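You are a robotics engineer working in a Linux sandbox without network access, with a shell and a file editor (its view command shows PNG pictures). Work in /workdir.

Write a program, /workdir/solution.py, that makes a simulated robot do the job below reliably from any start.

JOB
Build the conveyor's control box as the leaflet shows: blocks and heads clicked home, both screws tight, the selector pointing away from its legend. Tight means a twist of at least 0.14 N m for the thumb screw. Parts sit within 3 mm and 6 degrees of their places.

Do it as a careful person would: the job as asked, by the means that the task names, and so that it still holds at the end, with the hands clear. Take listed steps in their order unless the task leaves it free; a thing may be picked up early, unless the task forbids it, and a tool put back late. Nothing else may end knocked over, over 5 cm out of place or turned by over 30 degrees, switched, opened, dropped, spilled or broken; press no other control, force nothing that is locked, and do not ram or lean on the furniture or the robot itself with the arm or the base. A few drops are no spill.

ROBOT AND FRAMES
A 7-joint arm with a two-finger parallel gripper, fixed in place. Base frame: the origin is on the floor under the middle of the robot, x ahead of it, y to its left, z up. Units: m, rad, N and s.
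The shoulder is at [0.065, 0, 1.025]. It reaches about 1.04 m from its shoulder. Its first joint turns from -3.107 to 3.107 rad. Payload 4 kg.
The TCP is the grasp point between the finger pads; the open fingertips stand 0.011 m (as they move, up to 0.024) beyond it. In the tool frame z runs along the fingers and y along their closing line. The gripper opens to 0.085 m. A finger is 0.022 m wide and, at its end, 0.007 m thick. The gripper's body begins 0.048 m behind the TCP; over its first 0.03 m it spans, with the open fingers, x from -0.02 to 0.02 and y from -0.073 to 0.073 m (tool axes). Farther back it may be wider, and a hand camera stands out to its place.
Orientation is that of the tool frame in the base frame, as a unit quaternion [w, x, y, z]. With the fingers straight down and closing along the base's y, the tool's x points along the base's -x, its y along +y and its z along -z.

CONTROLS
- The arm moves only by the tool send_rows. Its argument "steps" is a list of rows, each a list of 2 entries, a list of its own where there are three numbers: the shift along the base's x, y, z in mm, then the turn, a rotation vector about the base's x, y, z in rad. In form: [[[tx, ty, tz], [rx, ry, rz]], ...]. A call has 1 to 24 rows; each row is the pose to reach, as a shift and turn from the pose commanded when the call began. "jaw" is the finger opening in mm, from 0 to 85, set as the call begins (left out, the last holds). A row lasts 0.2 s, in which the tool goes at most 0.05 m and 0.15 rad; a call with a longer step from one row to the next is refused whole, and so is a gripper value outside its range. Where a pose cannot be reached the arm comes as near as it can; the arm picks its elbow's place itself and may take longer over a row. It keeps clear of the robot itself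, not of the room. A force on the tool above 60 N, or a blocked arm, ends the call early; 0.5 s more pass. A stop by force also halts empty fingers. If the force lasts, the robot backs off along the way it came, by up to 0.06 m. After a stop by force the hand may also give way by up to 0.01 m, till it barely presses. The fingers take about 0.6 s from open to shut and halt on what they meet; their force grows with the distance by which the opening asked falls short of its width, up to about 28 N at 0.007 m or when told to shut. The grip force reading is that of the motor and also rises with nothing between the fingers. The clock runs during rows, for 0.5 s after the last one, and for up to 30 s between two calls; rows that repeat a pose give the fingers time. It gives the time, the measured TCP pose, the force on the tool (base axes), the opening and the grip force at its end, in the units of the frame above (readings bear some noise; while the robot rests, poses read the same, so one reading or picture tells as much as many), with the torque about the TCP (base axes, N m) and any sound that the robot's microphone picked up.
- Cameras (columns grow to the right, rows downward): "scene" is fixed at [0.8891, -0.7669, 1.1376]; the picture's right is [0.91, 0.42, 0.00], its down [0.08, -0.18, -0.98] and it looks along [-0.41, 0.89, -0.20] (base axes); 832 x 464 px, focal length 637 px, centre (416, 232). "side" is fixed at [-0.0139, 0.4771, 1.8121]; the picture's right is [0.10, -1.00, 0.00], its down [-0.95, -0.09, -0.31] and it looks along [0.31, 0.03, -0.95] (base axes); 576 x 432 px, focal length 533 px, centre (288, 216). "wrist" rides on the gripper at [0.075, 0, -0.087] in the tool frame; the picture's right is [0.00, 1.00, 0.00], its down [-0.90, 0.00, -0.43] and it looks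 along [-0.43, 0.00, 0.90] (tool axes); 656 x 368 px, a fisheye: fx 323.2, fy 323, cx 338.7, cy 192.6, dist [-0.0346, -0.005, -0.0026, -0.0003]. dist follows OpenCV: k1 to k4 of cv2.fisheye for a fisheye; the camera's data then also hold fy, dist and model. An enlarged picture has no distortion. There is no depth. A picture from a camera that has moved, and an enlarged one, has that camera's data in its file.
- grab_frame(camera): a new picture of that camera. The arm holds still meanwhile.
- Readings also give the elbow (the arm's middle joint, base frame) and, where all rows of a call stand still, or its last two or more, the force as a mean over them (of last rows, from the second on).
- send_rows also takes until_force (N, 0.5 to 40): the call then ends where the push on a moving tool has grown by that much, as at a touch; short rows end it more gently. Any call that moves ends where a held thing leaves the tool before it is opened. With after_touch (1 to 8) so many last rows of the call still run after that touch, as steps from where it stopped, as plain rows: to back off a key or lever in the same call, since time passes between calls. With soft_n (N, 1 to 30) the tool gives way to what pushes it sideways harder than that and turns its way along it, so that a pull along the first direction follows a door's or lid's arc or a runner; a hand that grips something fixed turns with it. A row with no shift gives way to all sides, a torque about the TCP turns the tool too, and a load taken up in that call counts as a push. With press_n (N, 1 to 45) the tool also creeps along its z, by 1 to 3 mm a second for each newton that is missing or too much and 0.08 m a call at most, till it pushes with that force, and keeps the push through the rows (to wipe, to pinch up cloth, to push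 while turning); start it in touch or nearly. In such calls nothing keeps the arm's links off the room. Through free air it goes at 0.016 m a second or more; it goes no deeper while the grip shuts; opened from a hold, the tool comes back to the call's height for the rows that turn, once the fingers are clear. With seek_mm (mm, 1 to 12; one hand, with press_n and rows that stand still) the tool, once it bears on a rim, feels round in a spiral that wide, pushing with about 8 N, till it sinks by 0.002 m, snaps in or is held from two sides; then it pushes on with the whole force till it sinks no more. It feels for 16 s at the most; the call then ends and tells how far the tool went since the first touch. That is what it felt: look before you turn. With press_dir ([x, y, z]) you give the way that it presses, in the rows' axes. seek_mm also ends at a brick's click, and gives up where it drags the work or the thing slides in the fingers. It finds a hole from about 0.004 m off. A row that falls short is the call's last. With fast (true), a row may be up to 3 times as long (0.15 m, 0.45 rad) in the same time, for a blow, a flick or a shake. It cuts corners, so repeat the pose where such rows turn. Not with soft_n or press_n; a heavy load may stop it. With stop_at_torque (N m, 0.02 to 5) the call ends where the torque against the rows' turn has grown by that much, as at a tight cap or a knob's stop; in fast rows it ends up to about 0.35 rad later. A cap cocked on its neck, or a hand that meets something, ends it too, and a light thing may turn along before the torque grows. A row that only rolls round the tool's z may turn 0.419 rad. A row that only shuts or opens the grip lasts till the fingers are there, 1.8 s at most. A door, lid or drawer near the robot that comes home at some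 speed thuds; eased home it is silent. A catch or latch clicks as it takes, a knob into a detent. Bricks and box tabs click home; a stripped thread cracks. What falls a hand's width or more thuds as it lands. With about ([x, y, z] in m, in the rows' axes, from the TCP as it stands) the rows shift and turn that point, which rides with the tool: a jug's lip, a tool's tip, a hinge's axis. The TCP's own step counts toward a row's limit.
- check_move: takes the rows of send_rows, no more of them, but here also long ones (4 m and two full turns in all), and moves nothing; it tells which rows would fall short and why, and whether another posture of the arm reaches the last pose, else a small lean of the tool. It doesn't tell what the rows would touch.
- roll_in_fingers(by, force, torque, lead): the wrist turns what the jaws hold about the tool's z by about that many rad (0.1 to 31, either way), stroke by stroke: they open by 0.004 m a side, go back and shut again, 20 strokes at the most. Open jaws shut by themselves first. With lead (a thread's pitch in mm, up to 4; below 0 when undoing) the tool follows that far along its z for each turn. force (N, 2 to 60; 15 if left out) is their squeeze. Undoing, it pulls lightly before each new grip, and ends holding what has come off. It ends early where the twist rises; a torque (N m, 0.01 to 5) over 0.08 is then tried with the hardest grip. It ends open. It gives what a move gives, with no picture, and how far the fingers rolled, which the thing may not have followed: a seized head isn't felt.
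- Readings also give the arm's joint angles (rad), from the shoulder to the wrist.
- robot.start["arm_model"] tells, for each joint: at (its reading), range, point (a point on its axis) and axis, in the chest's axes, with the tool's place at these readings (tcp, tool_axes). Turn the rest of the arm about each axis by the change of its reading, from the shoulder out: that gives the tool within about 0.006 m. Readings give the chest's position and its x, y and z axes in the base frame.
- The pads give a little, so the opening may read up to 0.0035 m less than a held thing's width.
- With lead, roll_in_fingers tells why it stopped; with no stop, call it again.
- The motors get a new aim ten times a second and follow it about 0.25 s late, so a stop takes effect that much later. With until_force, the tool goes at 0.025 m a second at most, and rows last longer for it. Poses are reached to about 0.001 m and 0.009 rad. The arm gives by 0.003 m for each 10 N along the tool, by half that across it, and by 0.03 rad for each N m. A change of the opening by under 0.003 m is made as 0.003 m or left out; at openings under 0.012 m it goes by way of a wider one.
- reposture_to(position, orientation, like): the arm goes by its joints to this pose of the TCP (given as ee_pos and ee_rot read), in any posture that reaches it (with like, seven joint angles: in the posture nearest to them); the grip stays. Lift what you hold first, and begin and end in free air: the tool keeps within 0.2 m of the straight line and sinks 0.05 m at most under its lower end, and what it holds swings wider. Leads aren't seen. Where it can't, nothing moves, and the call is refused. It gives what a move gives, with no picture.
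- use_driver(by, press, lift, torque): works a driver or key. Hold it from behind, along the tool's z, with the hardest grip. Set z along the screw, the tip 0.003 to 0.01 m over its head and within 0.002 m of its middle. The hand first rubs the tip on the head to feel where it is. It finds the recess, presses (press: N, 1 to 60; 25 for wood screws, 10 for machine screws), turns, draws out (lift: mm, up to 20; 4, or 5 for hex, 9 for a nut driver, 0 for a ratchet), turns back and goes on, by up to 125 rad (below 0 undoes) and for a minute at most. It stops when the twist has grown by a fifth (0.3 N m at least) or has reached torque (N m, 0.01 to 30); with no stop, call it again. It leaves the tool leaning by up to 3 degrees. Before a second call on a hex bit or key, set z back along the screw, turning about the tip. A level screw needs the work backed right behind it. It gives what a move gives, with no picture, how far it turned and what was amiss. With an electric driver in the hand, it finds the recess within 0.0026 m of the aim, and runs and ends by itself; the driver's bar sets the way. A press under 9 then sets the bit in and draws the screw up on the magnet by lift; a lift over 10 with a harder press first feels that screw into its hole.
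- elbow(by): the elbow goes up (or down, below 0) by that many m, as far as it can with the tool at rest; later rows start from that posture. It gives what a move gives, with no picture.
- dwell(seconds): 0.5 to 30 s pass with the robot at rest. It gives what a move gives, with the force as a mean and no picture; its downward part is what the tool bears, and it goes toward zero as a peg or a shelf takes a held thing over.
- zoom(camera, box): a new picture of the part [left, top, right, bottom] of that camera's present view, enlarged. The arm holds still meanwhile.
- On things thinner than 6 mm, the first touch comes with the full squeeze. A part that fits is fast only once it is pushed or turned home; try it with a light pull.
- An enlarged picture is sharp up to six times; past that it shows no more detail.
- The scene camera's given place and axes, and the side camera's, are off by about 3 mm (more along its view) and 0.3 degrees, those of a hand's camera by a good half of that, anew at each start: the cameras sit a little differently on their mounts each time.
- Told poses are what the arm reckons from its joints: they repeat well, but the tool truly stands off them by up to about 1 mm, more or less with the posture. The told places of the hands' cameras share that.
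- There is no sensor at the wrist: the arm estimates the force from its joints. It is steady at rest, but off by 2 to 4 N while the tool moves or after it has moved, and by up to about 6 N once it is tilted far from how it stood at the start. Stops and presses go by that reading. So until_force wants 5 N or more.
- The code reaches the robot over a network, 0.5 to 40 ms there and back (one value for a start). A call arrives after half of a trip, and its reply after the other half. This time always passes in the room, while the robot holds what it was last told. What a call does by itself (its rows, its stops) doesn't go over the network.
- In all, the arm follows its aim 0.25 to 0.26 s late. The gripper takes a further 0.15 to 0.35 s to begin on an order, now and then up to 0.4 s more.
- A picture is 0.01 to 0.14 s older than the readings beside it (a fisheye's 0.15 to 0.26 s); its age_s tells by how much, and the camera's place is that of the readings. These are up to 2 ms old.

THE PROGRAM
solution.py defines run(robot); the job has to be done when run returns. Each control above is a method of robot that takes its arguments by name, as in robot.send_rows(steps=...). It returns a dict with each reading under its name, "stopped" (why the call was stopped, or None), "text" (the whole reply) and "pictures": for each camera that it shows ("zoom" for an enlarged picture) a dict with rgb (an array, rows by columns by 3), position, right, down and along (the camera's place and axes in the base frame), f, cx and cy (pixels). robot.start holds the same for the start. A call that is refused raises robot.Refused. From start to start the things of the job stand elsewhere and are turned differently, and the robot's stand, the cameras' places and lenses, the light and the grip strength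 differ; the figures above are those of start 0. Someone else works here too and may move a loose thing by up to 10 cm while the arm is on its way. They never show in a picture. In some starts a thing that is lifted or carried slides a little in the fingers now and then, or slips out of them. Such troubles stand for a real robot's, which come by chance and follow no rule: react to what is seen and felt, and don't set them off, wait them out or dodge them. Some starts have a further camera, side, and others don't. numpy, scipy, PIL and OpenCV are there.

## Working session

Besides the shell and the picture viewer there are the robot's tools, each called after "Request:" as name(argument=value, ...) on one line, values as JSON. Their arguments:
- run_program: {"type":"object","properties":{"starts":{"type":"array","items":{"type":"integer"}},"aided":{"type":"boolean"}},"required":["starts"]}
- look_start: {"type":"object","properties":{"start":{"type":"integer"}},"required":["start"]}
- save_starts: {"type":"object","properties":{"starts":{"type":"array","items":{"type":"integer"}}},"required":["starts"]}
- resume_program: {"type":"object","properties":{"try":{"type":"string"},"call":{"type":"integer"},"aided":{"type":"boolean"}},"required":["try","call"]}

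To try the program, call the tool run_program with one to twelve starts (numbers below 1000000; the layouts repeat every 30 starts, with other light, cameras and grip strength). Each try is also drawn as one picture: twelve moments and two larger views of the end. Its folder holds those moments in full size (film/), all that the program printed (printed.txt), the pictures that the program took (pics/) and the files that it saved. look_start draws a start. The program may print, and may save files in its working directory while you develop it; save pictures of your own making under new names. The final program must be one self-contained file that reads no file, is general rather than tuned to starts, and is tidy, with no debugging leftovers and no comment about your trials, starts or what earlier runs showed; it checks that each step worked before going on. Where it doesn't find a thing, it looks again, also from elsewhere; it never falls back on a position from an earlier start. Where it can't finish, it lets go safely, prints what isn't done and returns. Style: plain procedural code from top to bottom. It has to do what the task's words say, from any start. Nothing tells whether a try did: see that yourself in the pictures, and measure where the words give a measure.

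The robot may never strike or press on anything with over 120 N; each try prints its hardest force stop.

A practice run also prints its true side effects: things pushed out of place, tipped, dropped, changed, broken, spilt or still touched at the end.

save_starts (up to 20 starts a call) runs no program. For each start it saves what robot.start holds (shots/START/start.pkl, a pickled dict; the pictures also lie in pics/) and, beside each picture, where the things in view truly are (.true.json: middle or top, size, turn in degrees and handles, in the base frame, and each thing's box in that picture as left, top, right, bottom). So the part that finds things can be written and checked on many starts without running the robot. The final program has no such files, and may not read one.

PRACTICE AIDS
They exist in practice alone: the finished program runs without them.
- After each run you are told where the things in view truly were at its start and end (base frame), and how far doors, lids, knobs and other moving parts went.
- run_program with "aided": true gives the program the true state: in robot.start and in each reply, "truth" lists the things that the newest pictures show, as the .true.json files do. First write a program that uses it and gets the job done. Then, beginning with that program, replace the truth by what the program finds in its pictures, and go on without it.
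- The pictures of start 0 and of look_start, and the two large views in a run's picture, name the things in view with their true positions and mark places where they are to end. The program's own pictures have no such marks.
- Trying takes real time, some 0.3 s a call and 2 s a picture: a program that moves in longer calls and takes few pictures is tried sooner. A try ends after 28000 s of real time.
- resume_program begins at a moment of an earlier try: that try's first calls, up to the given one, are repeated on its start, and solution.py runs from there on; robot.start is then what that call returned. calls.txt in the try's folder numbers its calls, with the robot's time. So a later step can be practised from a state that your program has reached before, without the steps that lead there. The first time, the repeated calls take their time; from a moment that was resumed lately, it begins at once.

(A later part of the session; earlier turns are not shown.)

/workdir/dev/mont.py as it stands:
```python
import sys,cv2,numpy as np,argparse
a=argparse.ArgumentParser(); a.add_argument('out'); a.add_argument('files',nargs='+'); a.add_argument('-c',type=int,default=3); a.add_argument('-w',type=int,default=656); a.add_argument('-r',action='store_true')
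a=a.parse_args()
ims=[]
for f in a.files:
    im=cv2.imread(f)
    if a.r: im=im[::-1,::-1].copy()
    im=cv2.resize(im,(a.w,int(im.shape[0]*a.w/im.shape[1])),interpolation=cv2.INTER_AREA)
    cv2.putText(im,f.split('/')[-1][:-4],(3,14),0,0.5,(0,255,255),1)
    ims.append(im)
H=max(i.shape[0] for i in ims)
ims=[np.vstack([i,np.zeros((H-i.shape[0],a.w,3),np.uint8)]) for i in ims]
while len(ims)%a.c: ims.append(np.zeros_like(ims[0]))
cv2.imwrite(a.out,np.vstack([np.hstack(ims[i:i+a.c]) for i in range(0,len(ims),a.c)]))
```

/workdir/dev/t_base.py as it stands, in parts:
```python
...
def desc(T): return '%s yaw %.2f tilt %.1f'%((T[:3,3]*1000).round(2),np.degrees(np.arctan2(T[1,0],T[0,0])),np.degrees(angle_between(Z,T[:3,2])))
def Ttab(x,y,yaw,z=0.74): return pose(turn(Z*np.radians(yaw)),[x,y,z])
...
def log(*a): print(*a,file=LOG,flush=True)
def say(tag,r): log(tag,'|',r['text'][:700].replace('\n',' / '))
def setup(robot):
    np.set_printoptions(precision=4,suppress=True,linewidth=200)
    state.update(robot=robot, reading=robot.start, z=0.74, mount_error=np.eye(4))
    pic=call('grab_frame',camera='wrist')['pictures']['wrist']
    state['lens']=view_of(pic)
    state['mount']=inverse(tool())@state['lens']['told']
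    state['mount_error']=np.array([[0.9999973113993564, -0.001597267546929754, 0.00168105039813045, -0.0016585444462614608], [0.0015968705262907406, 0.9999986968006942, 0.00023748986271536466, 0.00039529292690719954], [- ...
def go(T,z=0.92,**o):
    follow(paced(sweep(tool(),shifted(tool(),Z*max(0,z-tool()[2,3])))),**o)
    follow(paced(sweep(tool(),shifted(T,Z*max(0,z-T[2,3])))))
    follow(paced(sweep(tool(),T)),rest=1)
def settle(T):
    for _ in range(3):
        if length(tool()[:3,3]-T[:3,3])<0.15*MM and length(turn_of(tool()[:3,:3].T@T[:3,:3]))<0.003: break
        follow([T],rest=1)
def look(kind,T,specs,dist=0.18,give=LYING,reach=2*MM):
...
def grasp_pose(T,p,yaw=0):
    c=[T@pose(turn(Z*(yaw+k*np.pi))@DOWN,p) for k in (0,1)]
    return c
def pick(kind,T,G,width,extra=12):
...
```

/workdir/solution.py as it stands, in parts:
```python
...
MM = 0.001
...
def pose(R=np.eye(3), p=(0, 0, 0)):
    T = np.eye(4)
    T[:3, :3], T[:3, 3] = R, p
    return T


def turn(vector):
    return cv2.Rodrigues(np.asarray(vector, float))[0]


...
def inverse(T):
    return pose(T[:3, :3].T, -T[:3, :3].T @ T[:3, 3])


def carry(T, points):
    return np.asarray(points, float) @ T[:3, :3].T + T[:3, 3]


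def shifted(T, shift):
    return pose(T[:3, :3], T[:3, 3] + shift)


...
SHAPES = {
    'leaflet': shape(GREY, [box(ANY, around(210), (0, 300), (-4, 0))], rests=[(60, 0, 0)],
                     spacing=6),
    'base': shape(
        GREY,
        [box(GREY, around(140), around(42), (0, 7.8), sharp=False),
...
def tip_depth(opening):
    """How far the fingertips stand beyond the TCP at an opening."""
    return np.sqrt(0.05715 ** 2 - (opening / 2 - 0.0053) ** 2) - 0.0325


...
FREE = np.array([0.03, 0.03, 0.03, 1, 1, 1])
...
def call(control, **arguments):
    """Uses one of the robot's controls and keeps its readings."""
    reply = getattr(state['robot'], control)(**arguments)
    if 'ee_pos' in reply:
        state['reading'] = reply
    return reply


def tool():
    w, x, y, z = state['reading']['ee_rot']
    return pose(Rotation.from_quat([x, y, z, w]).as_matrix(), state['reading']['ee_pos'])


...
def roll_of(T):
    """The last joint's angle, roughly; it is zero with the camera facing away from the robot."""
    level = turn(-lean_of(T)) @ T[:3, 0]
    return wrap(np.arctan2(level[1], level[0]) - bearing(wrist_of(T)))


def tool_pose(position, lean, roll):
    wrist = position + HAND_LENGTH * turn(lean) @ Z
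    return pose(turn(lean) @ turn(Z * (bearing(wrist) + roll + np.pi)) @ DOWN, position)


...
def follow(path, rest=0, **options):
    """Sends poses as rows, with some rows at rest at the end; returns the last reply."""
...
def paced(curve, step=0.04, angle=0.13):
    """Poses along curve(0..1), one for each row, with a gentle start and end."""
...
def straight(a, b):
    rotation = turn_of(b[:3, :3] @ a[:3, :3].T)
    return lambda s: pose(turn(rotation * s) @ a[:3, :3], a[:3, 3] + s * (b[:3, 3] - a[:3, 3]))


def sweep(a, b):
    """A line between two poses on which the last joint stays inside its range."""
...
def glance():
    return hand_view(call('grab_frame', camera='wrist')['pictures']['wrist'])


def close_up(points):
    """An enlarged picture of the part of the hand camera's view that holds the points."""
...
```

View /workdir/pics/a.png

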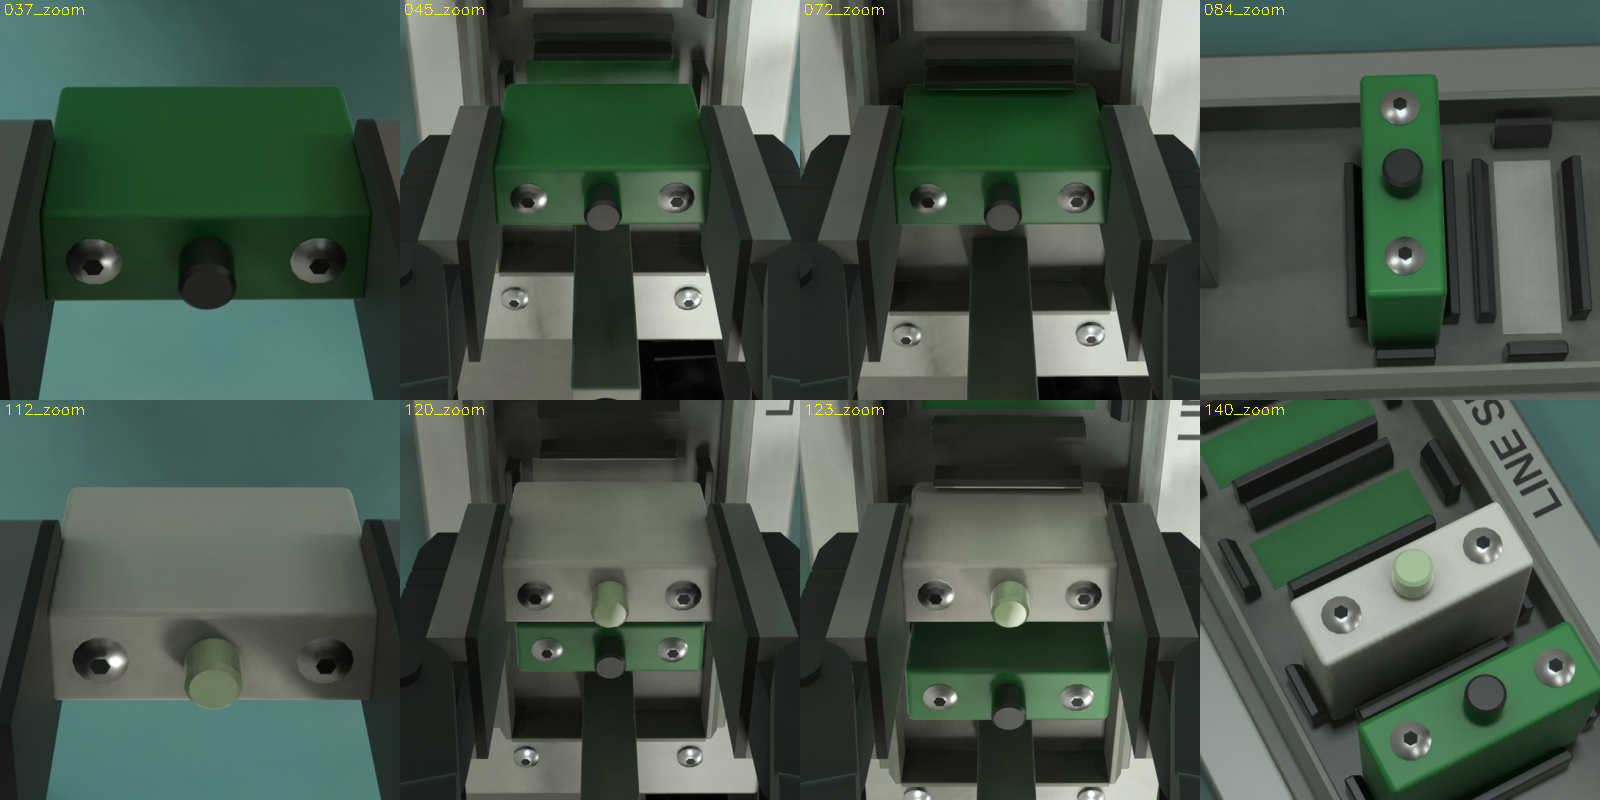

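```bash
cd /workdir && python3 - <<'E'
s=open('dev/t_base.py').read()
s=s.replace("def say(tag,r): log(tag,'|',r['text'][:700].replace('\\n',' / '))",
'''def say(tag,r):
    keep=[l for l in r['text'].split('\\n') if not l.startswith(('chest','elbow','joint','ee_rot','clock','mean force'))]
    log(tag,'|',' / '.join(keep))
STILL=[[0,0,0],[0,0,0]]
B=np.array([[0.7528787834132281, -0.658159197120653, 0, 0.23870647179206], [0.6581591860850464, 0.7528787227148263, 0, 0.45679195134303635], [0,0,1, 0.74], [0.0, 0.0, 0.0, 1.0]])
def best(Ts): return min(Ts,key=lambda G:abs(roll_of(G)))
def release(width):
    r=call('send_rows',steps=[STILL]*2)
    r=follow([shifted(tool(),Z*r['ft_force'][2]*0.42*MM)],rest=1); say('ease',r)
    r=call('send_rows',steps=[STILL]*3,jaw=width); say('open',r)
    follow(paced(straight(tool(),shifted(tool(),Z*0.06)),0.02),rest=1)
''')
open('dev/t_base.py','w').write(s)
E
cat > dev/t_p2.py <<'E'
def run(robot):
    setup(robot)
    for kind,T,x in [('green block',Ttab(0.417,0.289,173),-59),('lamp block',Ttab(0.405,0.385,-6),-37),('green block',Ttab(0.42,0.548,-117),-11),('green block',Ttab(0.171,0.615,-136),11),('red block',Ttab(0.424,0.614,107),37),('red block',Ttab(0.091,0.523,-76),59),('terminal block',Ttab(-0.005,0.659,165),80)]:
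        T=look(kind,T,[(0,0)],0.2)
        t=tip_depth(0.034)
        goal=B@pose(p=[x*MM,0,0.0125])
        H=pick(kind,T,best(grasp_pose(T,[0,0,0.013+t])),36)
        P=best([goal@pose(turn(Z*k*np.pi))@inverse(H) for k in (0,1)])
        go(shifted(P,Z*0.02)); settle(shifted(P,Z*0.012))
        r=follow([shifted(P,Z*z*MM) for z in (8,4,0,-3)],until_force=6); log('touch',(tool()-P)[:3,3]*1000)
        r=call('send_rows',steps=[STILL]*8,press_n=25); say('press',r); log((tool()-P)[:3,3]*1000)
        release(46)
    T=Ttab(0.657,0.274,-45)@pose(p=[-0.011,0,0])
    T=look('cover',T,[(-1.5,0),(1.5,0)],0.28)
    H=pick('cover',T,best(grasp_pose(T,[0,0,0.045])),60,20)
    glance()
    P=B@pose(p=[0,0,0.0108])@inverse(H)
    go(shifted(P,Z*0.06),z=0.92); settle(shifted(P,Z*0.06)); glance()
    follow(paced(straight(tool(),shifted(P,Z*0.015)),0.01),until_force=6);settle(shifted(P,Z*0.015))
    r=follow([shifted(P,Z*z*MM) for z in (12,8,4,0,-3)],until_force=6); say('touch',r); log('touch',(tool()-P)[:3,3]*1000)
    r=call('send_rows',steps=[STILL]*8,press_n=15); say('press',r); log((tool()-P)[:3,3]*1000)
    release(75)
    C=look('cover',B@pose(p=[0,0,0.0108]),[(-1.5,0),(1.5,0)],0.28,give=FREE); log('cover in base',desc(inverse(B)@C))
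    T=look('screw',Ttab(0.443,0.456,0),[(0,0)],0.2)
    G=tool_pose(T[:3,3]+Z*(0.0165+tip_depth(0.017)),0*Z,0)
    H=pick('screw',T,G,18)
    goal=carry(C,[-0.097,0,0.054])
    P=tool_pose(goal+Z*(0.0165+tip_depth(0.017)),0*Z,0)
    go(shifted(P,Z*0.02)); settle(shifted(P,Z*0.004))
    close_up(carry(tool()@H,SHAPES['screw']['corners']*1.5))
    r=follow([shifted(P,Z*z*MM) for z in (2,0,-2,-4,-6,-8,-10,-12)],until_force=6); say('touch',r); log('touch',(tool()-P)[:3,3]*1000)
    close_up(carry(tool()@H,SHAPES['screw']['corners']*1.5))
    for i in range(5):
        r=call('roll_in_fingers',by=20,lead=0.8,torque=0.2); say('roll',r); log((tool()-P)[:3,3]*1000)
        close_up(carry(tool()@H,SHAPES['screw']['corners']*1.5))
    release(40)
    T=look('screw',pose(p=goal-Z*0.012),[(0,0),(2,0)],0.2,give=FREE,reach=4*MM); log('screw in cover',desc(inverse(C)@T))
E
cat src/*.py dev/t_base.py dev/t_p2.py > solution.py
```

```text
(no output)
```

Request:
run_program(starts=[0])

```text
start 0: the program ran to its end; ended at 520 s after 315 calls; force stops 0; side effects: none; picture: runs/010_start0/film.png
truly, at the start (base frame, m): control box base middle [0.239, 0.456, 0.771], turned 41.0 degrees; control box cover middle [0.657, 0.274, 0.769], turned -45.0 degrees; green legend plate middle [0.244, 0.599, 0.745], turned 100.0 degrees; white legend plate middle [0.193, 0.83, 0.742], turned 47.0 degrees; yellow legend plate middle [0.088, 0.726, 0.742], turned 143.0 degrees; green contact block middle [0.171, 0.615, 0.756], turned -136.0 degrees; lamp block middle [0.405, 0.385, 0.756], turned -6.0 degrees; green contact block middle [0.42, 0.548, 0.756], turned -117.0 degrees; green contact block middle [0.417, 0.289, 0.756], turned 173.0 degrees; red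 contact block middle [0.424, 0.614, 0.756], turned 107.0 degrees; red contact block middle [0.091, 0.523, 0.756], turned -76.0 degrees; terminal block middle [-0.005, 0.659, 0.754], turned 165.0 degrees; thumb screw middle [0.507, 0.405, 0.754], turned -68.0 degrees; thumb screw middle [0.443, 0.456, 0.754], turned 73.0 degrees; green button head middle [0.618, 0.43, 0.754], turned 82.0 degrees; selector head middle [0.481, 0.095, 0.761], turned -77.0 degrees
truly, at the end (base frame, m): control box base middle [0.239, 0.454, 0.771], turned 42.0 degrees; control box cover middle [0.247, 0.462, 0.781], turned 42.0 degrees; green legend plate middle [0.244, 0.599, 0.745], turned 100.0 degrees; white legend plate middle [0.193, 0.83, 0.742], turned 47.0 degrees; yellow legend plate middle [0.088, 0.726, 0.742], turned 143.0 degrees; green contact block middle [0.194, 0.569, 0.756], turned -136.0 degrees; lamp block middle [0.211, 0.429, 0.769], turned 42.0 degrees; green contact block middle [0.231, 0.447, 0.769], turned -138.0 degrees; green contact block middle [0.195, 0.415, 0.77], turned -138.0 degrees; red contact block middle [0.266, 0.479, 0.769], turned 42.0 degrees; red contact block middle [0.283, 0.493, 0.769], turned -138.0 degrees; terminal block middle [0.298, 0.507, 0.766], turned 42.0 degrees; thumb screw middle [0.507, 0.405, 0.754], turned -68.0 degrees; thumb screw middle [0.167, 0.389, 0.81], turned 61.0 degrees; green button head middle [0.618, 0.43, 0.754], turned 82.0 degrees; selector head middle [0.481, 0.095, 0.761], turned -77.0 degrees
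```

```bash
cd /workdir && grep -v "^grip\|^lift\|^ease\|^open" runs/010_start0/log.txt | sed 's/ee_pos: \[[^]]*\] \/ //; s/wrist_torque: \[[^]]*\] \/ //' | cut -c1-500; ls runs/010_start0/pics | grep png | tail -15 | tr '\n' ' '
```

```text
look green block [416.9  290.09 740.01] yaw 172.76 tilt 0.0 0.94
in hand [-0.4146 -0.1186  1.1035] [-0.0118 -0.1405  0.0002] 0.51
touch [-0.0205  0.6019  5.1085]
press | ft_force: [-1.8, -7.3, 25.6] / finger_gap: 0.0359 / grasp_force: 28.0
[0.0795 0.4019 4.4085]
look lamp block [404.67 385.58 740.01] yaw -5.55 tilt 0.0 0.86
in hand [-1.311  -0.137   0.6684] [-0.0078  0.3426 -0.0021] 0.61
touch [0.1828 0.2664 3.2106]
press | ft_force: [-3.7, -8.8, 24.4] / finger_gap: 0.0359 / grasp_force: 27.5 / heard: snap
[ 0.0828 -0.8336 -0.7894]
look green block [419.76 548.83 740.01] yaw -116.62 tilt 0.0 0.92
in hand [-1.038  -0.1428  0.476 ] [-0.0115 -0.1228 -0.0017] 0.78
touch [0.219  0.2309 0.7096]
press | ft_force: [-1.9, -7.5, 23.7] / finger_gap: 0.0359 / grasp_force: 27.4 / heard: snap
[ 0.419   0.2309 -0.2904]
look green block [170.92 615.5  740.01] yaw -136.25 tilt 0.0 0.93
in hand [-1.5535 -0.143   0.8578] [-0.0102  0.2695 -0.0006] 0.68
touch [ 0.0704  0.1653 -2.6891]
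press | ft_force: [-2.0, -6.5, 25.0] / finger_gap: 0.0 / grasp_force: 17.3
[-0.0296  0.4653 -6.4891]
look red block [424.29 614.82 740.01] yaw 106.74 tilt 0.0 0.93
in hand [-0.8452  0.121  -0.1583] [0.0083 0.1959 0.0001] 0.82
touch [0.7982 0.0367 0.5127]
press | ft_force: [-0.4, -9.0, 25.2] / finger_gap: 0.0359 / grasp_force: 27.5 / heard: snap
[ 0.9982 -0.1633 -0.5873]
look red block [ 90.9  523.64 740.01] yaw -76.18 tilt 0.0 0.95
in hand [-0.7584 -0.1491  0.3218] [-0.0105  0.0571 -0.0018] 0.82
touch [ 0.7823 -0.0091  7.2112]
press | ft_force: [-2.3, -7.5, 24.9] / finger_gap: 0.0359 / grasp_force: 27.8 / heard: snap
[ 0.8823 -0.1091  6.1112]
look terminal block [ -5.58 660.67 740.01] yaw 164.89 tilt 0.0 0.95
in hand [-0.9825  0.1694  0.0967] [ 0.0172 -0.1735 -0.0009] 0.71
touch [0.1568 0.1976 0.7095]
press | ft_force: [-0.7, -8.5, 25.2] / finger_gap: 0.0359 / grasp_force: 27.9 / heard: snap
[ 0.6568 -0.1024 -0.5905]
look cover [649.08 282.   740.04] yaw -45.06 tilt 0.0 0.81
in hand [-0.3248 -0.1278  0.5648] [-0.0434 -0.0632 -0.069 ] 0.41
touch | ft_force: [1.4, 0.5, -4.2] / finger_gap: 0.0599 / grasp_force: 28.1 / stopped in row 5: the force on the tool changed by as much as was asked; the commanded pose now lies on the row's line, as far along as the tool got
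touch [-0.1842 -0.7062  6.8422]
press | ft_force: [0.2, -5.7, 12.1] / finger_gap: 0.0599 / grasp_force: 27.9
[-0.3842 -0.5062  6.1422]
look cover [238.43 457.57 753.67] yaw 41.17 tilt 0.5 0.69
cover in base [ 0.31  0.77 13.67] yaw 0.01 tilt 0.5
look screw [443.09 457.05 740.  ] yaw 0.00 tilt 0.0 0.98
in hand [-0.7841 -0.0466 -0.1284] [-0.0037  0.0103 -0.    ] 0.48
touch | ft_force: [0.3, 0.9, -0.3] / finger_gap: 0.0189 / grasp_force: 27.7 / stopped in row 8: the force on the tool changed by as much as was asked; the commanded pose now lies on the row's line, as far along as the tool got
touch [  0.2816  -0.1303 -11.1261]
roll | ft_force: [0.3, -0.1, -1.9] / finger_gap: 0.0289 / grasp_force: 0.1 / fingers rolled: 13.282 / strokes: 6
[  0.1816  -1.7303 -11.5261]
roll | ft_force: [0.1, -0.6, -1.2] / finger_gap: 0.0189 / grasp_force: 27.8 / fingers rolled: 0.0 / strokes: 3 / stopped: the arm has no room for the strokes
[  0.9816  -2.3303 -11.1261]
roll | ft_force: [-0.2, -0.4, -0.9] / finger_gap: 0.0189 / grasp_force: 28.0 / fingers rolled: 0.0 / strokes: 3 / stopped: the arm has no room for the strokes
[  1.3816  -3.5303 -10.2261]
roll | ft_force: [-0.1, -0.2, -1.0] / finger_gap: 0.0189 / grasp_force: 27.5 / fingers rolled: 0.0 / strokes: 3 / stopped: the arm has no room for the strokes
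[ 2.1816 -3.9303 -9.4261]
roll | ft_force: [-0.7, -0.2, -1.8] / finger_gap: 0.0189 / grasp_force: 28.6 / fingers rolled: 0.0 / strokes: 3 / stopped: the arm has no room for the strokes
[ 3.2816 -4.6303 -9.4261]
look screw [165.97 391.07 796.43] yaw -0.11 tilt 1.6 0.71
screw in cover [-98.71  -2.44  41.85] yaw -41.27 tilt 1.9
273_wrist.png 281_wrist.png 297_zoom.png 303_zoom.png 309_zoom.png 322_zoom.png 330_zoom.png 332_zoom.png 335_zoom.png 337_zoom.png 340_zoom.png 342_zoom.png 345_zoom.png 354_zoom.png 359_zoom.png 
```

```bash
cd /workdir && grep "^grip\|^lift" runs/010_start0/log.txt | sed -n 7,8p | cut -c1-300; tail -42 runs/010_start0/calls.txt | head -24 | tr '\n' ';'; cd runs/010_start0/pics && python3 ../../../dev/mont.py ../../../pics/a.png 273_wrist.png 281_wrist.png 297_zoom.png 322_zoom.png 330_zoom.png 332_zoom.png 335_zoom.png 359_zoom.png -c 4 -w 400
```

```text
grip | ee_pos: [0.1708, 0.6147, 0.7761] / ft_force: [1.1, -1.1, -1.8] / wrist_torque: [0.05, 0.24, -0.21] / finger_gap: 0.0359 / grasp_force: 27.9
lift | ee_pos: [0.1708, 0.6154, 0.8557] / ft_force: [0.4, 0.3, -0.7] / wrist_torque: [-0.25, 0.13, -0.17] / finger_gap: 0.0359 / grasp_force: 27.7
274 348.7 s send_rows;275 349.6 s send_rows;276 351.1 s send_rows;277 352.1 s send_rows;278 353.0 s send_rows;279 353.9 s send_rows;280 355.4 s send_rows;281 357.3 s send_rows;282 357.3 s zoom;283 358.7 s send_rows;284 361.0 s send_rows;285 362.3 s send_rows;286 363.2 s send_rows;287 364.1 s send_rows;288 365.1 s send_rows;289 365.1 s zoom;290 367.5 s send_rows;291 367.5 s zoom;292 426.5 s roll_in_fingers;293 426.5 s zoom;294 447.5 s roll_in_fingers;295 447.5 s zoom;296 467.0 s roll_in_fingers;297 467.0 s zoom;
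```

View /workdir/pics/a.png

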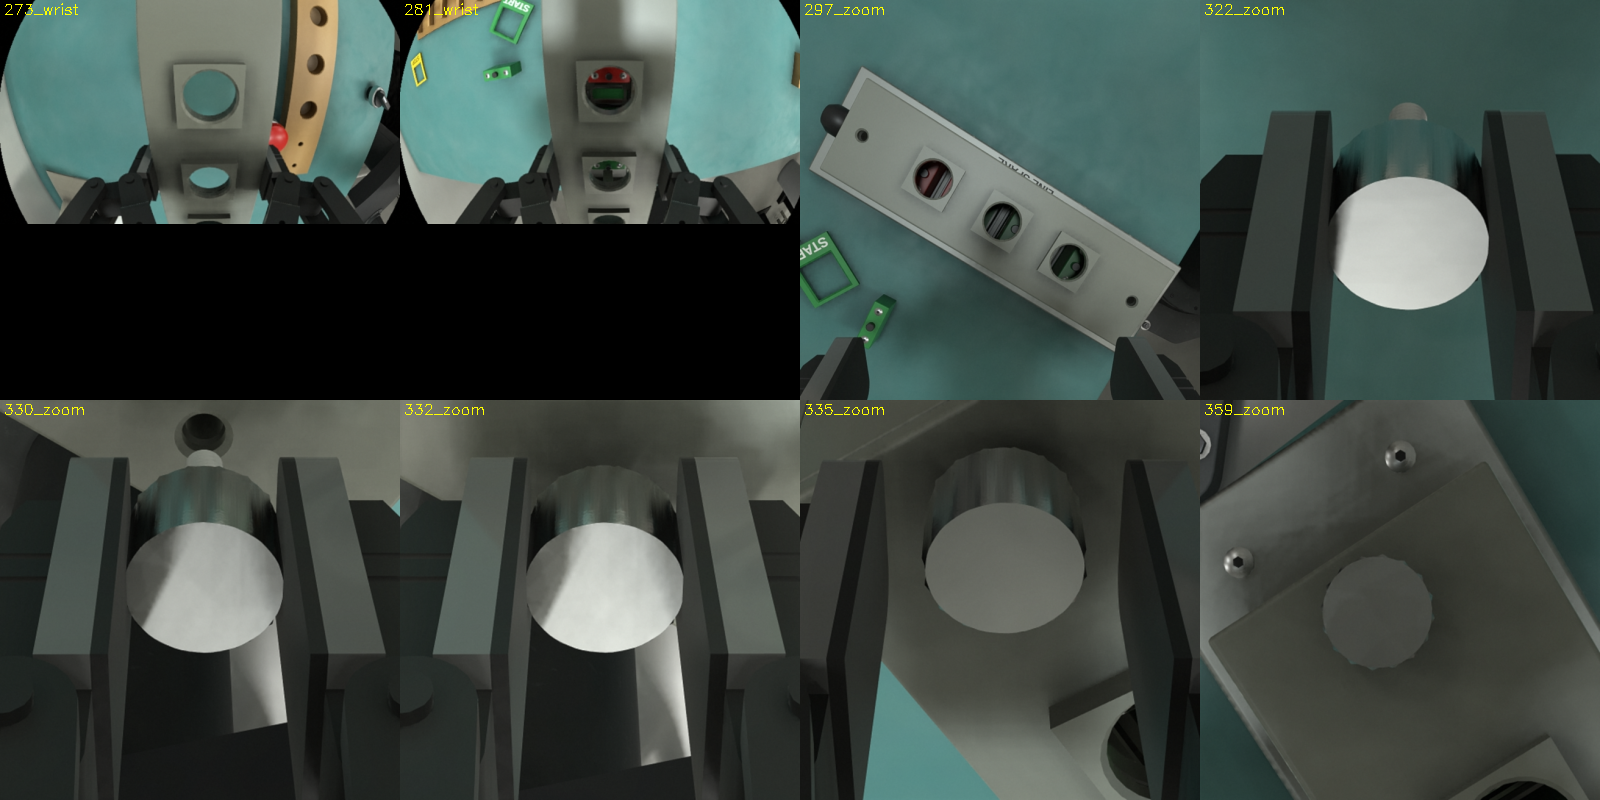

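```bash
cd /workdir
cat > dev/t_p3.py <<'E'
def tr(r):
    for t in r.get('truth',[]) if isinstance(r.get('truth'),list) else r.get('truth',{}).get('things',[]):
        if any(k in t['name'] for k in('base','cover','screw')): log('   ',t['name'],t['centre'],t['yaw'],t['tilt'],t['foot_top_z'],{k:v for k,v in t.items() if k not in('name','centre','yaw','tilt','foot_top_z','box','size')})
def run(robot):
    setup(robot)
    tr(call('grab_frame',camera='side'))
    P=tool(); log(desc(P),robot.start.get('joint angles'))
    for i in range(10):
        r=call('send_rows',steps=[[[0,0,-2],[0,0,0]]]*2); log(i,(tool()-P)[:3,3]*1000,r['ft_force'],r['wrist_torque'])
        if r['ft_force'][2]>4: break
    tr(call('grab_frame',camera='side'))
    C=tool()
    for k in range(5):
        r=call('send_rows',steps=[STILL]*2,jaw=28)
        r=call('send_rows',steps=[[[0,0,0],[0,0,0.4*(i+1)]] for i in range(5 if k==0 else 10)]); log('back',(tool()-C)[:3,3]*1000,r['joint angles'])
        follow([pose(tool()[:3,:3],C[:3,3])],rest=1)
        r=call('send_rows',steps=[STILL]*2,jaw=0)
        for j in range(5):
            r=call('send_rows',steps=[[[0,0,-0.05*(i+1)],[0,0,-0.4*(i+1)]] for i in range(2)],stop_at_torque=0.2)
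            log(k,j,(tool()-C)[:3,3]*1000,round(roll_of(tool()),2),r['ft_force'],r['wrist_torque'],r['stopped'],r['text'].split('heard')[1:])
            if r['stopped']: break
        tr(call('grab_frame',camera='side'))
        if r['stopped']: break
    r=call('send_rows',steps=[STILL]*2,jaw=28)
    follow(paced(straight(tool(),shifted(tool(),Z*0.06)),0.02),rest=1)
    C=look('cover',B@pose(p=[0,0,0.012]),[(-1.5,0),(1.5,0)],0.28,give=FREE); log('cover in base',desc(inverse(B)@C))
E
cat src/*.py dev/t_base.py dev/t_p3.py > solution.py
```

```text
(no output)
```

Request:
resume_program(try="010_start0", call=288, aided=true)

```text
start 0: the program ran to its end; ended at 437 s after 64 calls; force stops 0; side effects: none; picture: runs/011_start0/film.png
truly, at the start (base frame, m): control box base middle [0.239, 0.456, 0.771], turned 41.0 degrees; control box cover middle [0.657, 0.274, 0.769], turned -45.0 degrees; green legend plate middle [0.244, 0.599, 0.745], turned 100.0 degrees; white legend plate middle [0.193, 0.83, 0.742], turned 47.0 degrees; yellow legend plate middle [0.088, 0.726, 0.742], turned 143.0 degrees; green contact block middle [0.171, 0.615, 0.756], turned -136.0 degrees; lamp block middle [0.405, 0.385, 0.756], turned -6.0 degrees; green contact block middle [0.42, 0.548, 0.756], turned -117.0 degrees; green contact block middle [0.417, 0.289, 0.756], turned 173.0 degrees; red contact block middle [0.424, 0.614, 0.756], turned 107.0 degrees; red contact block middle [0.091, 0.523, 0.756], turned -76.0 degrees; terminal block middle [-0.005, 0.659, 0.754], turned 165.0 degrees; thumb screw middle [0.507, 0.405, 0.754], turned -68.0 degrees; thumb screw middle [0.443, 0.456, 0.754], turned 73.0 degrees; green button head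 middle [0.618, 0.43, 0.754], turned 82.0 degrees; selector head middle [0.481, 0.095, 0.761], turned -77.0 degrees
truly, at the end (base frame, m): control box base middle [0.237, 0.456, 0.771], turned 41.0 degrees; control box cover middle [0.246, 0.464, 0.781], turned 41.0 degrees; green legend plate middle [0.244, 0.599, 0.745], turned 100.0 degrees; white legend plate middle [0.193, 0.83, 0.742], turned 47.0 degrees; yellow legend plate middle [0.088, 0.726, 0.742], turned 143.0 degrees; green contact block middle [0.194, 0.569, 0.756], turned -136.0 degrees; lamp block middle [0.209, 0.432, 0.769], turned 40.0 degrees; green contact block middle [0.229, 0.449, 0.769], turned -139.0 degrees; green contact block middle [0.193, 0.418, 0.77], turned -139.0 degrees; red contact block middle [0.265, 0.481, 0.769], turned 41.0 degrees; red contact block middle [0.282, 0.495, 0.769], turned -139.0 degrees; thumb screw middle [0.507, 0.405, 0.754], turned -68.0 degrees; thumb screw middle [0.164, 0.393, 0.81], turned -53.0 degrees; green button head middle [0.618, 0.43, 0.754], turned 82.0 degrees; selector head middle [0.481, 0.095, 0.761], turned -77.0 degrees; red mushroom head middle [0.573, 0.259, 0.763], turned 57.0 degrees
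```

```bash
cd /workdir && cat runs/011*/log.txt | cut -c1-260
```

```text
    control box base [0.239, 0.456, 0.771] 41.0 0 [0.74, 0.802] {}
    control box cover [0.247, 0.464, 0.781] 41.0 0 [0.752, 0.81] {}
    thumb screw [0.507, 0.405, 0.754] -68.0 0 [0.74, 0.768] {}
    thumb screw [0.165, 0.392, 0.826] 98.0 1 [0.812, 0.84] {}
[165.4 394.  853.1] yaw 75.05 tilt 180.0 [1.412, 0.489, 0.147, 1.923, -0.101, 0.737, 0.105]
0 [ 0.3  0.  -1.3] [-0.6, 0.5, -0.8] [-0.19, 0.01, 0.04]
1 [ 0.3  0.5 -3.7] [0.1, 0.3, -0.5] [-0.15, 0.09, -0.02]
2 [ 0.2  0.3 -5.6] [0.0, 0.0, -0.6] [-0.06, -0.02, 0.02]
3 [ 0.4  0.3 -7.8] [-0.2, 0.1, -0.6] [-0.24, 0.01, 0.11]
4 [  0.4   0.1 -10.2] [0.0, 0.2, -0.4] [-0.37, 0.03, 0.11]
5 [  0.2  -0.1 -11.2] [-0.2, 0.5, -1.0] [-0.31, 0.06, 0.06]
6 [  0.1  -0.1 -13.5] [0.0, 0.8, -1.0] [-0.36, 0.1, 0.08]
7 [  0.4   0.  -14.6] [0.1, 0.3, 1.9] [-0.35, 0.09, 0.03]
8 [  0.4   0.  -14.6] [-0.4, -0.8, 6.3] [-0.38, 0.1, 0.02]
    control box base [0.239, 0.456, 0.771] 41.0 0 [0.74, 0.802] {}
    control box cover [0.247, 0.464, 0.781] 41.0 0 [0.752, 0.81] {}
    thumb screw [0.507, 0.405, 0.754] -68.0 0 [0.74, 0.768] {}
    thumb screw [0.165, 0.392, 0.812] 98.0 0 [0.798, 0.826] {}
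back [ 0.3  0.3 -3.3] [0.574, 0.946, -1.253, 1.909, 1.026, 1.124, 1.056]
0 0 [-0.3 -1.2  0.2] 1.19 [1.4, -2.6, 0.7] [-0.16, 0.25, -0.03] None []
0 1 [-0.2 -1.1  0.1] 0.4 [1.7, -2.7, -0.9] [-0.23, 0.36, -0.14] None []
0 2 [ 0.  -1.2  0. ] -0.41 [-0.3, -4.0, -1.5] [-0.2, 0.27, -0.05] None []
0 3 [-0.1 -1.1 -0.1] -1.2 [0.7, -4.8, -1.3] [0.09, 0.24, -0.16] None []
0 4 [-1.  -0.8 -0.2] -2.0 [-1.0, -4.2, -0.5] [-0.3, 0.22, -0.19] None []
    control box base [0.238, 0.457, 0.771] 41.0 0 [0.74, 0.802] {}
    control box cover [0.246, 0.465, 0.781] 41.0 0 [0.752, 0.81] {}
    thumb screw [0.507, 0.405, 0.754] -68.0 0 [0.74, 0.768] {}
    thumb screw [0.165, 0.393, 0.811] -131.0 0 [0.797, 0.825] {}
back [ 0.  -0.1 -0.8] [0.571, 0.942, -1.262, 1.911, 1.023, 1.129, 1.054]
1 0 [-0.8 -0.6  0.5] 1.2 [-0.6, -0.6, 0.2] [-0.28, 0.18, 0.0] None []
1 1 [-1.1 -0.7  0.4] 0.39 [-2.4, -0.4, -1.0] [-0.08, 0.23, -0.07] None []
1 2 [-1.3 -0.7  0.3] -0.4 [-2.5, -2.4, -0.1] [-0.07, 0.25, -0.04] None []
1 3 [-1.4 -0.5  0.2] -1.2 [-2.4, -2.4, -1.6] [-0.08, 0.09, 0.03] None []
1 4 [-1.4 -0.2  0.2] -2.0 [-1.4, -2.0, -1.0] [-0.25, 0.21, -0.08] None []
    control box base [0.238, 0.457, 0.771] 41.0 0 [0.74, 0.802] {}
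    control box cover [0.246, 0.465, 0.781] 41.0 0 [0.752, 0.81] {}
    thumb screw [0.507, 0.405, 0.754] -68.0 0 [0.74, 0.768] {}
    thumb screw [0.165, 0.393, 0.811] -1.0 0 [0.797, 0.825] {}
back [1.3 0.7 0.4] [0.562, 0.942, -1.267, 1.913, 1.025, 1.126, 1.054]
2 0 [-1.3 -0.2 -0.6] 1.19 [2.5, 0.7, -0.5] [-0.07, 0.45, -0.07] None []
2 1 [-1.2 -0.2 -0.7] 0.39 [2.5, 0.5, -1.7] [-0.03, 0.14, -0.09] None []
2 2 [-1.  -0.2 -0.8] -0.4 [3.8, -0.5, -1.3] [-0.03, 0.25, 0.03] None []
2 3 [-1.  -0.4 -0.8] -1.21 [3.3, 1.0, -1.0] [-0.02, 0.13, -0.03] None []
2 4 [-2.  -0.6 -1. ] -2.01 [2.5, 0.3, -1.6] [-0.21, 0.28, -0.09] None []
    control box base [0.237, 0.457, 0.771] 41.0 0 [0.74, 0.802] {}
    control box cover [0.246, 0.464, 0.781] 41.0 0 [0.752, 0.81] {}
    thumb screw [0.507, 0.405, 0.754] -68.0 0 [0.74, 0.768] {}
    thumb screw [0.164, 0.393, 0.81] 129.0 0 [0.796, 0.824] {}
back [-1.1 -0.2 -0.7] [0.571, 0.939, -1.262, 1.916, 1.028, 1.122, 1.044]
3 0 [-1.  -1.2 -0.4] 1.19 [0.5, 0.6, -0.3] [-0.28, 0.04, -0.03] None []
3 1 [-2.  -1.7 -0.5] 0.39 [0.0, -1.9, -1.0] [-0.23, 0.52, -0.12] None []
3 2 [-2.8 -1.4 -0.7] -0.41 [-3.7, -2.5, -1.5] [-0.16, 0.24, -0.15] None []
3 3 [-3.3 -0.7 -0.6] -1.21 [0.4, -0.3, -0.3] [-0.29, 0.27, 0.02] stopped in row 2: the torque grew by the amount asked; the commanded pose is now the measured one []
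    control box base [0.237, 0.456, 0.771] 41.0 0 [0.74, 0.802] {}
    control box cover [0.246, 0.464, 0.781] 41.0 0 [0.752, 0.81] {}
    thumb screw [0.507, 0.405, 0.754] -68.0 0 [0.74, 0.768] {}
    thumb screw [0.164, 0.393, 0.81] -53.0 0 [0.796, 0.824] {}
look cover [236.97 457.81 753.88] yaw 40.72 tilt 0.7 0.67
cover in base [-0.64  1.91 13.88] yaw -0.44 tilt 0.7
```

```bash
cd /workdir && grep -n grab runs/011_start0/calls.txt | tail -2; cat > dev/t_p3.py <<'E'
def tr(r):
    L=r.get('truth',[]) if isinstance(r.get('truth'),list) else r.get('truth',{}).get('things',[])
    log('   ',[(t['name'][-5:],t['centre'],t['yaw']) for t in L if 'base' in t['name'] or ('screw' in t['name'] and t['centre'][2]>0.78)])
def run(robot):
    setup(robot)
    C=tool()
    r=call('send_rows',steps=[STILL]*3,jaw=28); log('open',r['wrist_torque'])
    tr(call('grab_frame',camera='side'))
    r=call('send_rows',steps=[[[0,0,0],[0,0,0.4*(i+1)]] for i in range(6)]+[[[0,0,0],[0,0,2.4]]]);log((tool()-C)[:3,3]*1000,r['joint angles'])
    follow([pose(tool()[:3,:3],C[:3,3])],rest=1)
    r=call('send_rows',steps=[STILL]*2,jaw=0); log('shut',r['wrist_torque'])
    for j in range(14):
        a=0.03 if j<8 else 0.1
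        r=call('send_rows',steps=[[[0,0,0],[0,0,-a]]]*2)
        log(j,(tool()-C)[:3,3]*1000,round(roll_of(tool()),3),r['joint angles'][6],r['ft_force'],r['wrist_torque'],r['stopped'],r['text'].split('heard')[1:])
        if j%2: tr(call('grab_frame',camera='side'))
    r=call('send_rows',steps=[STILL]*3,press_n=15)
    for j in range(6):
        r=call('send_rows',steps=[[[0,0,0],[0,0,-0.1]]]*2,press_n=15)
        log(j,(tool()-C)[:3,3]*1000,round(roll_of(tool()),3),r['joint angles'][6],r['ft_force'],r['wrist_torque'],r['stopped'],r['text'].split('heard')[1:])
        if j%2: tr(call('grab_frame',camera='side'))
    release(30)
E
cat src/*.py dev/t_base.py dev/t_p3.py > solution.py
```

```text
330:330 409.4 s grab_frame
339:339 420.8 s grab_frame
```

Request:
resume_program(try="011_start0", call=339, aided=true)

```text
start 0: the program ran to its end; ended at 452 s after 41 calls; force stops 0; side effects: none; picture: runs/012_start0/film.png
truly, at the start (base frame, m): control box base middle [0.239, 0.456, 0.771], turned 41.0 degrees; control box cover middle [0.657, 0.274, 0.769], turned -45.0 degrees; green legend plate middle [0.244, 0.599, 0.745], turned 100.0 degrees; white legend plate middle [0.193, 0.83, 0.742], turned 47.0 degrees; yellow legend plate middle [0.088, 0.726, 0.742], turned 143.0 degrees; green contact block middle [0.171, 0.615, 0.756], turned -136.0 degrees; lamp block middle [0.405, 0.385, 0.756], turned -6.0 degrees; green contact block middle [0.42, 0.548, 0.756], turned -117.0 degrees; green contact block middle [0.417, 0.289, 0.756], turned 173.0 degrees; red contact block middle [0.424, 0.614, 0.756], turned 107.0 degrees; red contact block middle [0.091, 0.523, 0.756], turned -76.0 degrees; terminal block middle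 [-0.005, 0.659, 0.754], turned 165.0 degrees; thumb screw middle [0.507, 0.405, 0.754], turned -68.0 degrees; thumb screw middle [0.443, 0.456, 0.754], turned 73.0 degrees; green button head middle [0.618, 0.43, 0.754], turned 82.0 degrees; selector head middle [0.481, 0.095, 0.761], turned -77.0 degrees
truly, at the end (base frame, m): control box base middle [0.237, 0.456, 0.771], turned 41.0 degrees; control box cover middle [0.246, 0.464, 0.781], turned 41.0 degrees; green legend plate middle [0.244, 0.599, 0.745], turned 100.0 degrees; white legend plate middle [0.193, 0.83, 0.742], turned 47.0 degrees; yellow legend plate middle [0.088, 0.726, 0.742], turned 143.0 degrees; green contact block middle [0.194, 0.569, 0.756], turned -136.0 degrees; lamp block middle [0.209, 0.432, 0.769], turned 40.0 degrees; green contact block middle [0.229, 0.449, 0.769], turned -139.0 degrees; green contact block middle [0.192, 0.418, 0.77], turned -139.0 degrees; red contact block middle [0.282, 0.495, 0.769], turned -139.0 degrees; terminal block middle [0.298, 0.509, 0.766], turned 41.0 degrees; thumb screw middle [0.507, 0.405, 0.754], turned -68.0 degrees; thumb screw middle [0.164, 0.393, 0.81], turned -132.0 degrees; green button head middle [0.618, 0.43, 0.754], turned 82.0 degrees; selector head middle [0.481, 0.095, 0.761], turned -77.0 degrees; red mushroom head middle [0.573, 0.259, 0.763], turned 57.0 degrees
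```

```bash
cd /workdir && cat runs/012*/log.txt | cut -c1-200
```

```text
open [-0.31, 0.13, 0.06]
    [(' base', [0.237, 0.456, 0.771], 41.0), ('screw', [0.164, 0.393, 0.81], -53.0)]
[ 0.2  0.  -0.4] [0.82, 0.653, -0.73, 1.911, 0.592, 0.819, 0.628]
shut [-0.28, 0.11, -0.02]
0 [0.6 0.9 0.7] 1.156 0.606 [3.5, 2.2, -2.0] [-0.24, 0.2, -0.08] None []
1 [0.7 0.9 0.7] 1.124 0.581 [3.7, 1.9, -1.8] [-0.31, 0.3, -0.12] None []
    [(' base', [0.237, 0.456, 0.771], 41.0), ('screw', [0.164, 0.393, 0.81], -56.0)]
2 [0.7 0.9 0.7] 1.093 0.557 [3.3, 4.0, -1.8] [-0.15, 0.3, -0.14] None []
3 [0.7 0.9 0.7] 1.065 0.536 [3.6, 1.6, -0.5] [-0.17, 0.22, -0.08] None []
    [(' base', [0.237, 0.456, 0.771], 41.0), ('screw', [0.164, 0.393, 0.81], -59.0)]
4 [0.8 0.9 0.7] 1.035 0.511 [2.6, 1.9, -1.5] [-0.17, 0.24, -0.1] None []
5 [0.8 0.9 0.7] 1.003 0.487 [3.0, 3.1, -1.3] [-0.13, 0.25, -0.09] None []
    [(' base', [0.237, 0.456, 0.771], 41.0), ('screw', [0.164, 0.393, 0.81], -62.0)]
6 [0.8 1.  0.7] 0.977 0.466 [3.5, 1.9, -1.1] [-0.04, 0.22, 0.03] None []
7 [0.8 0.9 0.7] 0.949 0.447 [2.8, 3.3, -0.7] [-0.02, 0.15, 0.02] None []
    [(' base', [0.237, 0.456, 0.771], 41.0), ('screw', [0.164, 0.393, 0.81], -65.0)]
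8 [1.  1.  0.7] 0.844 0.365 [3.3, 1.9, -0.3] [-0.21, 0.07, -0.03] None []
9 [1.  1.1 0.7] 0.746 0.286 [2.8, 2.6, -1.3] [-0.14, 0.23, -0.12] None []
    [(' base', [0.237, 0.456, 0.771], 41.0), ('screw', [0.164, 0.393, 0.81], -77.0)]
10 [1.1 1.1 0.7] 0.649 0.209 [1.9, 3.1, -2.3] [-0.23, 0.11, -0.09] None []
11 [1.2 1.1 0.6] 0.551 0.134 [3.2, 0.6, -0.8] [0.01, -0.02, -0.07] None []
    [(' base', [0.237, 0.456, 0.771], 41.0), ('screw', [0.164, 0.393, 0.81], -88.0)]
12 [1.3 1.1 0.5] 0.45 0.056 [3.0, 0.3, -0.3] [-0.1, 0.15, -0.1] None []
13 [1.3 1.1 0.5] 0.349 -0.023 [3.7, 1.5, -2.1] [0.09, 0.19, -0.09] None []
    [(' base', [0.237, 0.456, 0.771], 41.0), ('screw', [0.164, 0.393, 0.81], -99.0)]
0 [ 1.5  1.  -0.3] 0.241 -0.115 [2.9, -1.5, 16.5] [-0.25, -0.06, -0.11] None []
1 [ 1.7  1.  -0.4] 0.153 -0.185 [2.5, 0.1, 16.4] [-0.44, 0.03, -0.08] None []
    [(' base', [0.237, 0.456, 0.771], 41.0), ('screw', [0.164, 0.393, 0.81], -109.0)]
2 [ 1.6  1.3 -0.8] 0.05 -0.264 [3.1, 0.5, 14.0] [-0.31, 0.11, -0.06] None []
3 [ 1.7  1.2 -0.9] -0.057 -0.349 [3.8, -2.1, 14.9] [-0.29, -0.01, 0.04] None []
    [(' base', [0.237, 0.456, 0.771], 41.0), ('screw', [0.164, 0.393, 0.81], -121.0)]
4 [ 1.8  1.1 -1. ] -0.154 -0.421 [2.4, -0.3, 9.5] [-0.07, 0.38, 0.04] None []
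5 [ 2.   1.1 -1.2] -0.245 -0.49 [2.4, -0.4, 12.3] [-0.24, 0.38, 0.02] None []
    [(' base', [0.237, 0.456, 0.771], 41.0), ('screw', [0.164, 0.393, 0.81], -132.0)]
ease | ee_pos: [0.1645, 0.3943, 0.8367] / ft_force: [4.0, 3.4, -0.2] / wrist_torque: [-0.29, 0.05, 0.02] / finger_gap: 0.0189 / grasp_force: 27.9
open | ee_pos: [0.1645, 0.3943, 0.8368] / ft_force: [0.4, 1.1, -0.2] / wrist_torque: [-0.34, 0.17, 0.03] / finger_gap: 0.0297 / grasp_force: 0.1
```

```bash
cd /workdir && tail -4 runs/012_start0/calls.txt; cat > dev/t_p3.py <<'E'
def tr(r):
    L=r.get('truth',[]) if isinstance(r.get('truth'),list) else r.get('truth',{}).get('things',[])
    return [(t['centre'],t['yaw']) for t in L if 'base' in t['name'] or ('screw' in t['name'] and t['centre'][2]>0.78)]
def run(robot):
    setup(robot)
    C=tool()
    for k in range(8):
        r=call('send_rows',steps=[STILL]*2,jaw=28)
        follow(paced(sweep(tool(),tool_pose(C[:3,3],0*Z,1.5))),rest=1)
        settle(tool_pose(C[:3,3],0*Z,1.5))
        r=call('send_rows',steps=[STILL]*2,jaw=0); log('shut',r['wrist_torque'])
        for j in range(3):
            r=call('send_rows',steps=[[[0,0,-0.03*(i+1)],[0,0,-0.25*(i+1)]] for i in range(4)],stop_at_torque=0.45)
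            log(k,j,(tool()-C)[:3,3]*1000,round(roll_of(tool()),2),r['ft_force'],r['wrist_torque'],r['stopped'],r['text'].split('heard')[1:],tr(call('grab_frame',camera='side')))
            if r['stopped']: break
        if r['stopped']:
            for i in range(3): log(call('dwell',seconds=2)['text'].replace('\n',' / ')[:330])
            break
    release(30)
E
cat src/*.py dev/t_base.py dev/t_p3.py > solution.py
```

```text
377 447.4 s send_rows
378 448.3 s send_rows
379 450.1 s send_rows
380 451.8 s send_rows
```

Request:
resume_program(try="012_start0", call=379, aided=true)

```text
start 0: the program ran to its end; ended at 580 s after 108 calls; force stops 0; side effects: none; picture: runs/013_start0/film.png
truly, at the start (base frame, m): control box base middle [0.239, 0.456, 0.771], turned 41.0 degrees; control box cover middle [0.657, 0.274, 0.769], turned -45.0 degrees; green legend plate middle [0.244, 0.599, 0.745], turned 100.0 degrees; white legend plate middle [0.193, 0.83, 0.742], turned 47.0 degrees; yellow legend plate middle [0.088, 0.726, 0.742], turned 143.0 degrees; green contact block middle [0.171, 0.615, 0.756], turned -136.0 degrees; lamp block middle [0.405, 0.385, 0.756], turned -6.0 degrees; green contact block middle [0.42, 0.548, 0.756], turned -117.0 degrees; green contact block middle [0.417, 0.289, 0.756], turned 173.0 degrees; red contact block middle [0.424, 0.614, 0.756], turned 107.0 degrees; red contact block middle [0.091, 0.523, 0.756], turned -76.0 degrees; terminal block middle [-0.005, 0.659, 0.754], turned 165.0 degrees; thumb screw middle [0.507, 0.405, 0.754], turned -68.0 degrees; thumb screw middle [0.443, 0.456, 0.754], turned 73.0 degrees; green button head middle [0.618, 0.43, 0.754], turned 82.0 degrees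; selector head middle [0.481, 0.095, 0.761], turned -77.0 degrees
truly, at the end (base frame, m): control box base middle [0.237, 0.456, 0.771], turned 41.0 degrees; control box cover middle [0.245, 0.464, 0.781], turned 41.0 degrees; green legend plate middle [0.244, 0.599, 0.745], turned 100.0 degrees; white legend plate middle [0.193, 0.83, 0.742], turned 47.0 degrees; yellow legend plate middle [0.088, 0.726, 0.742], turned 143.0 degrees; green contact block middle [0.194, 0.569, 0.756], turned -136.0 degrees; lamp block middle [0.209, 0.432, 0.769], turned 40.0 degrees; green contact block middle [0.192, 0.418, 0.77], turned -139.0 degrees; red contact block middle [0.282, 0.495, 0.769], turned -139.0 degrees; terminal block middle [0.298, 0.509, 0.766], turned 41.0 degrees; thumb screw middle [0.507, 0.405, 0.754], turned -68.0 degrees; thumb screw middle [0.164, 0.393, 0.807], turned 66.0 degrees; green button head middle [0.618, 0.43, 0.754], turned 82.0 degrees; selector head middle [0.481, 0.095, 0.761], turned -77.0 degrees; red mushroom head middle [0.573, 0.259, 0.763], turned 57.0 degrees; legend rest middle [0.225, 0.702, 0.748], turned -46.0 degrees
```

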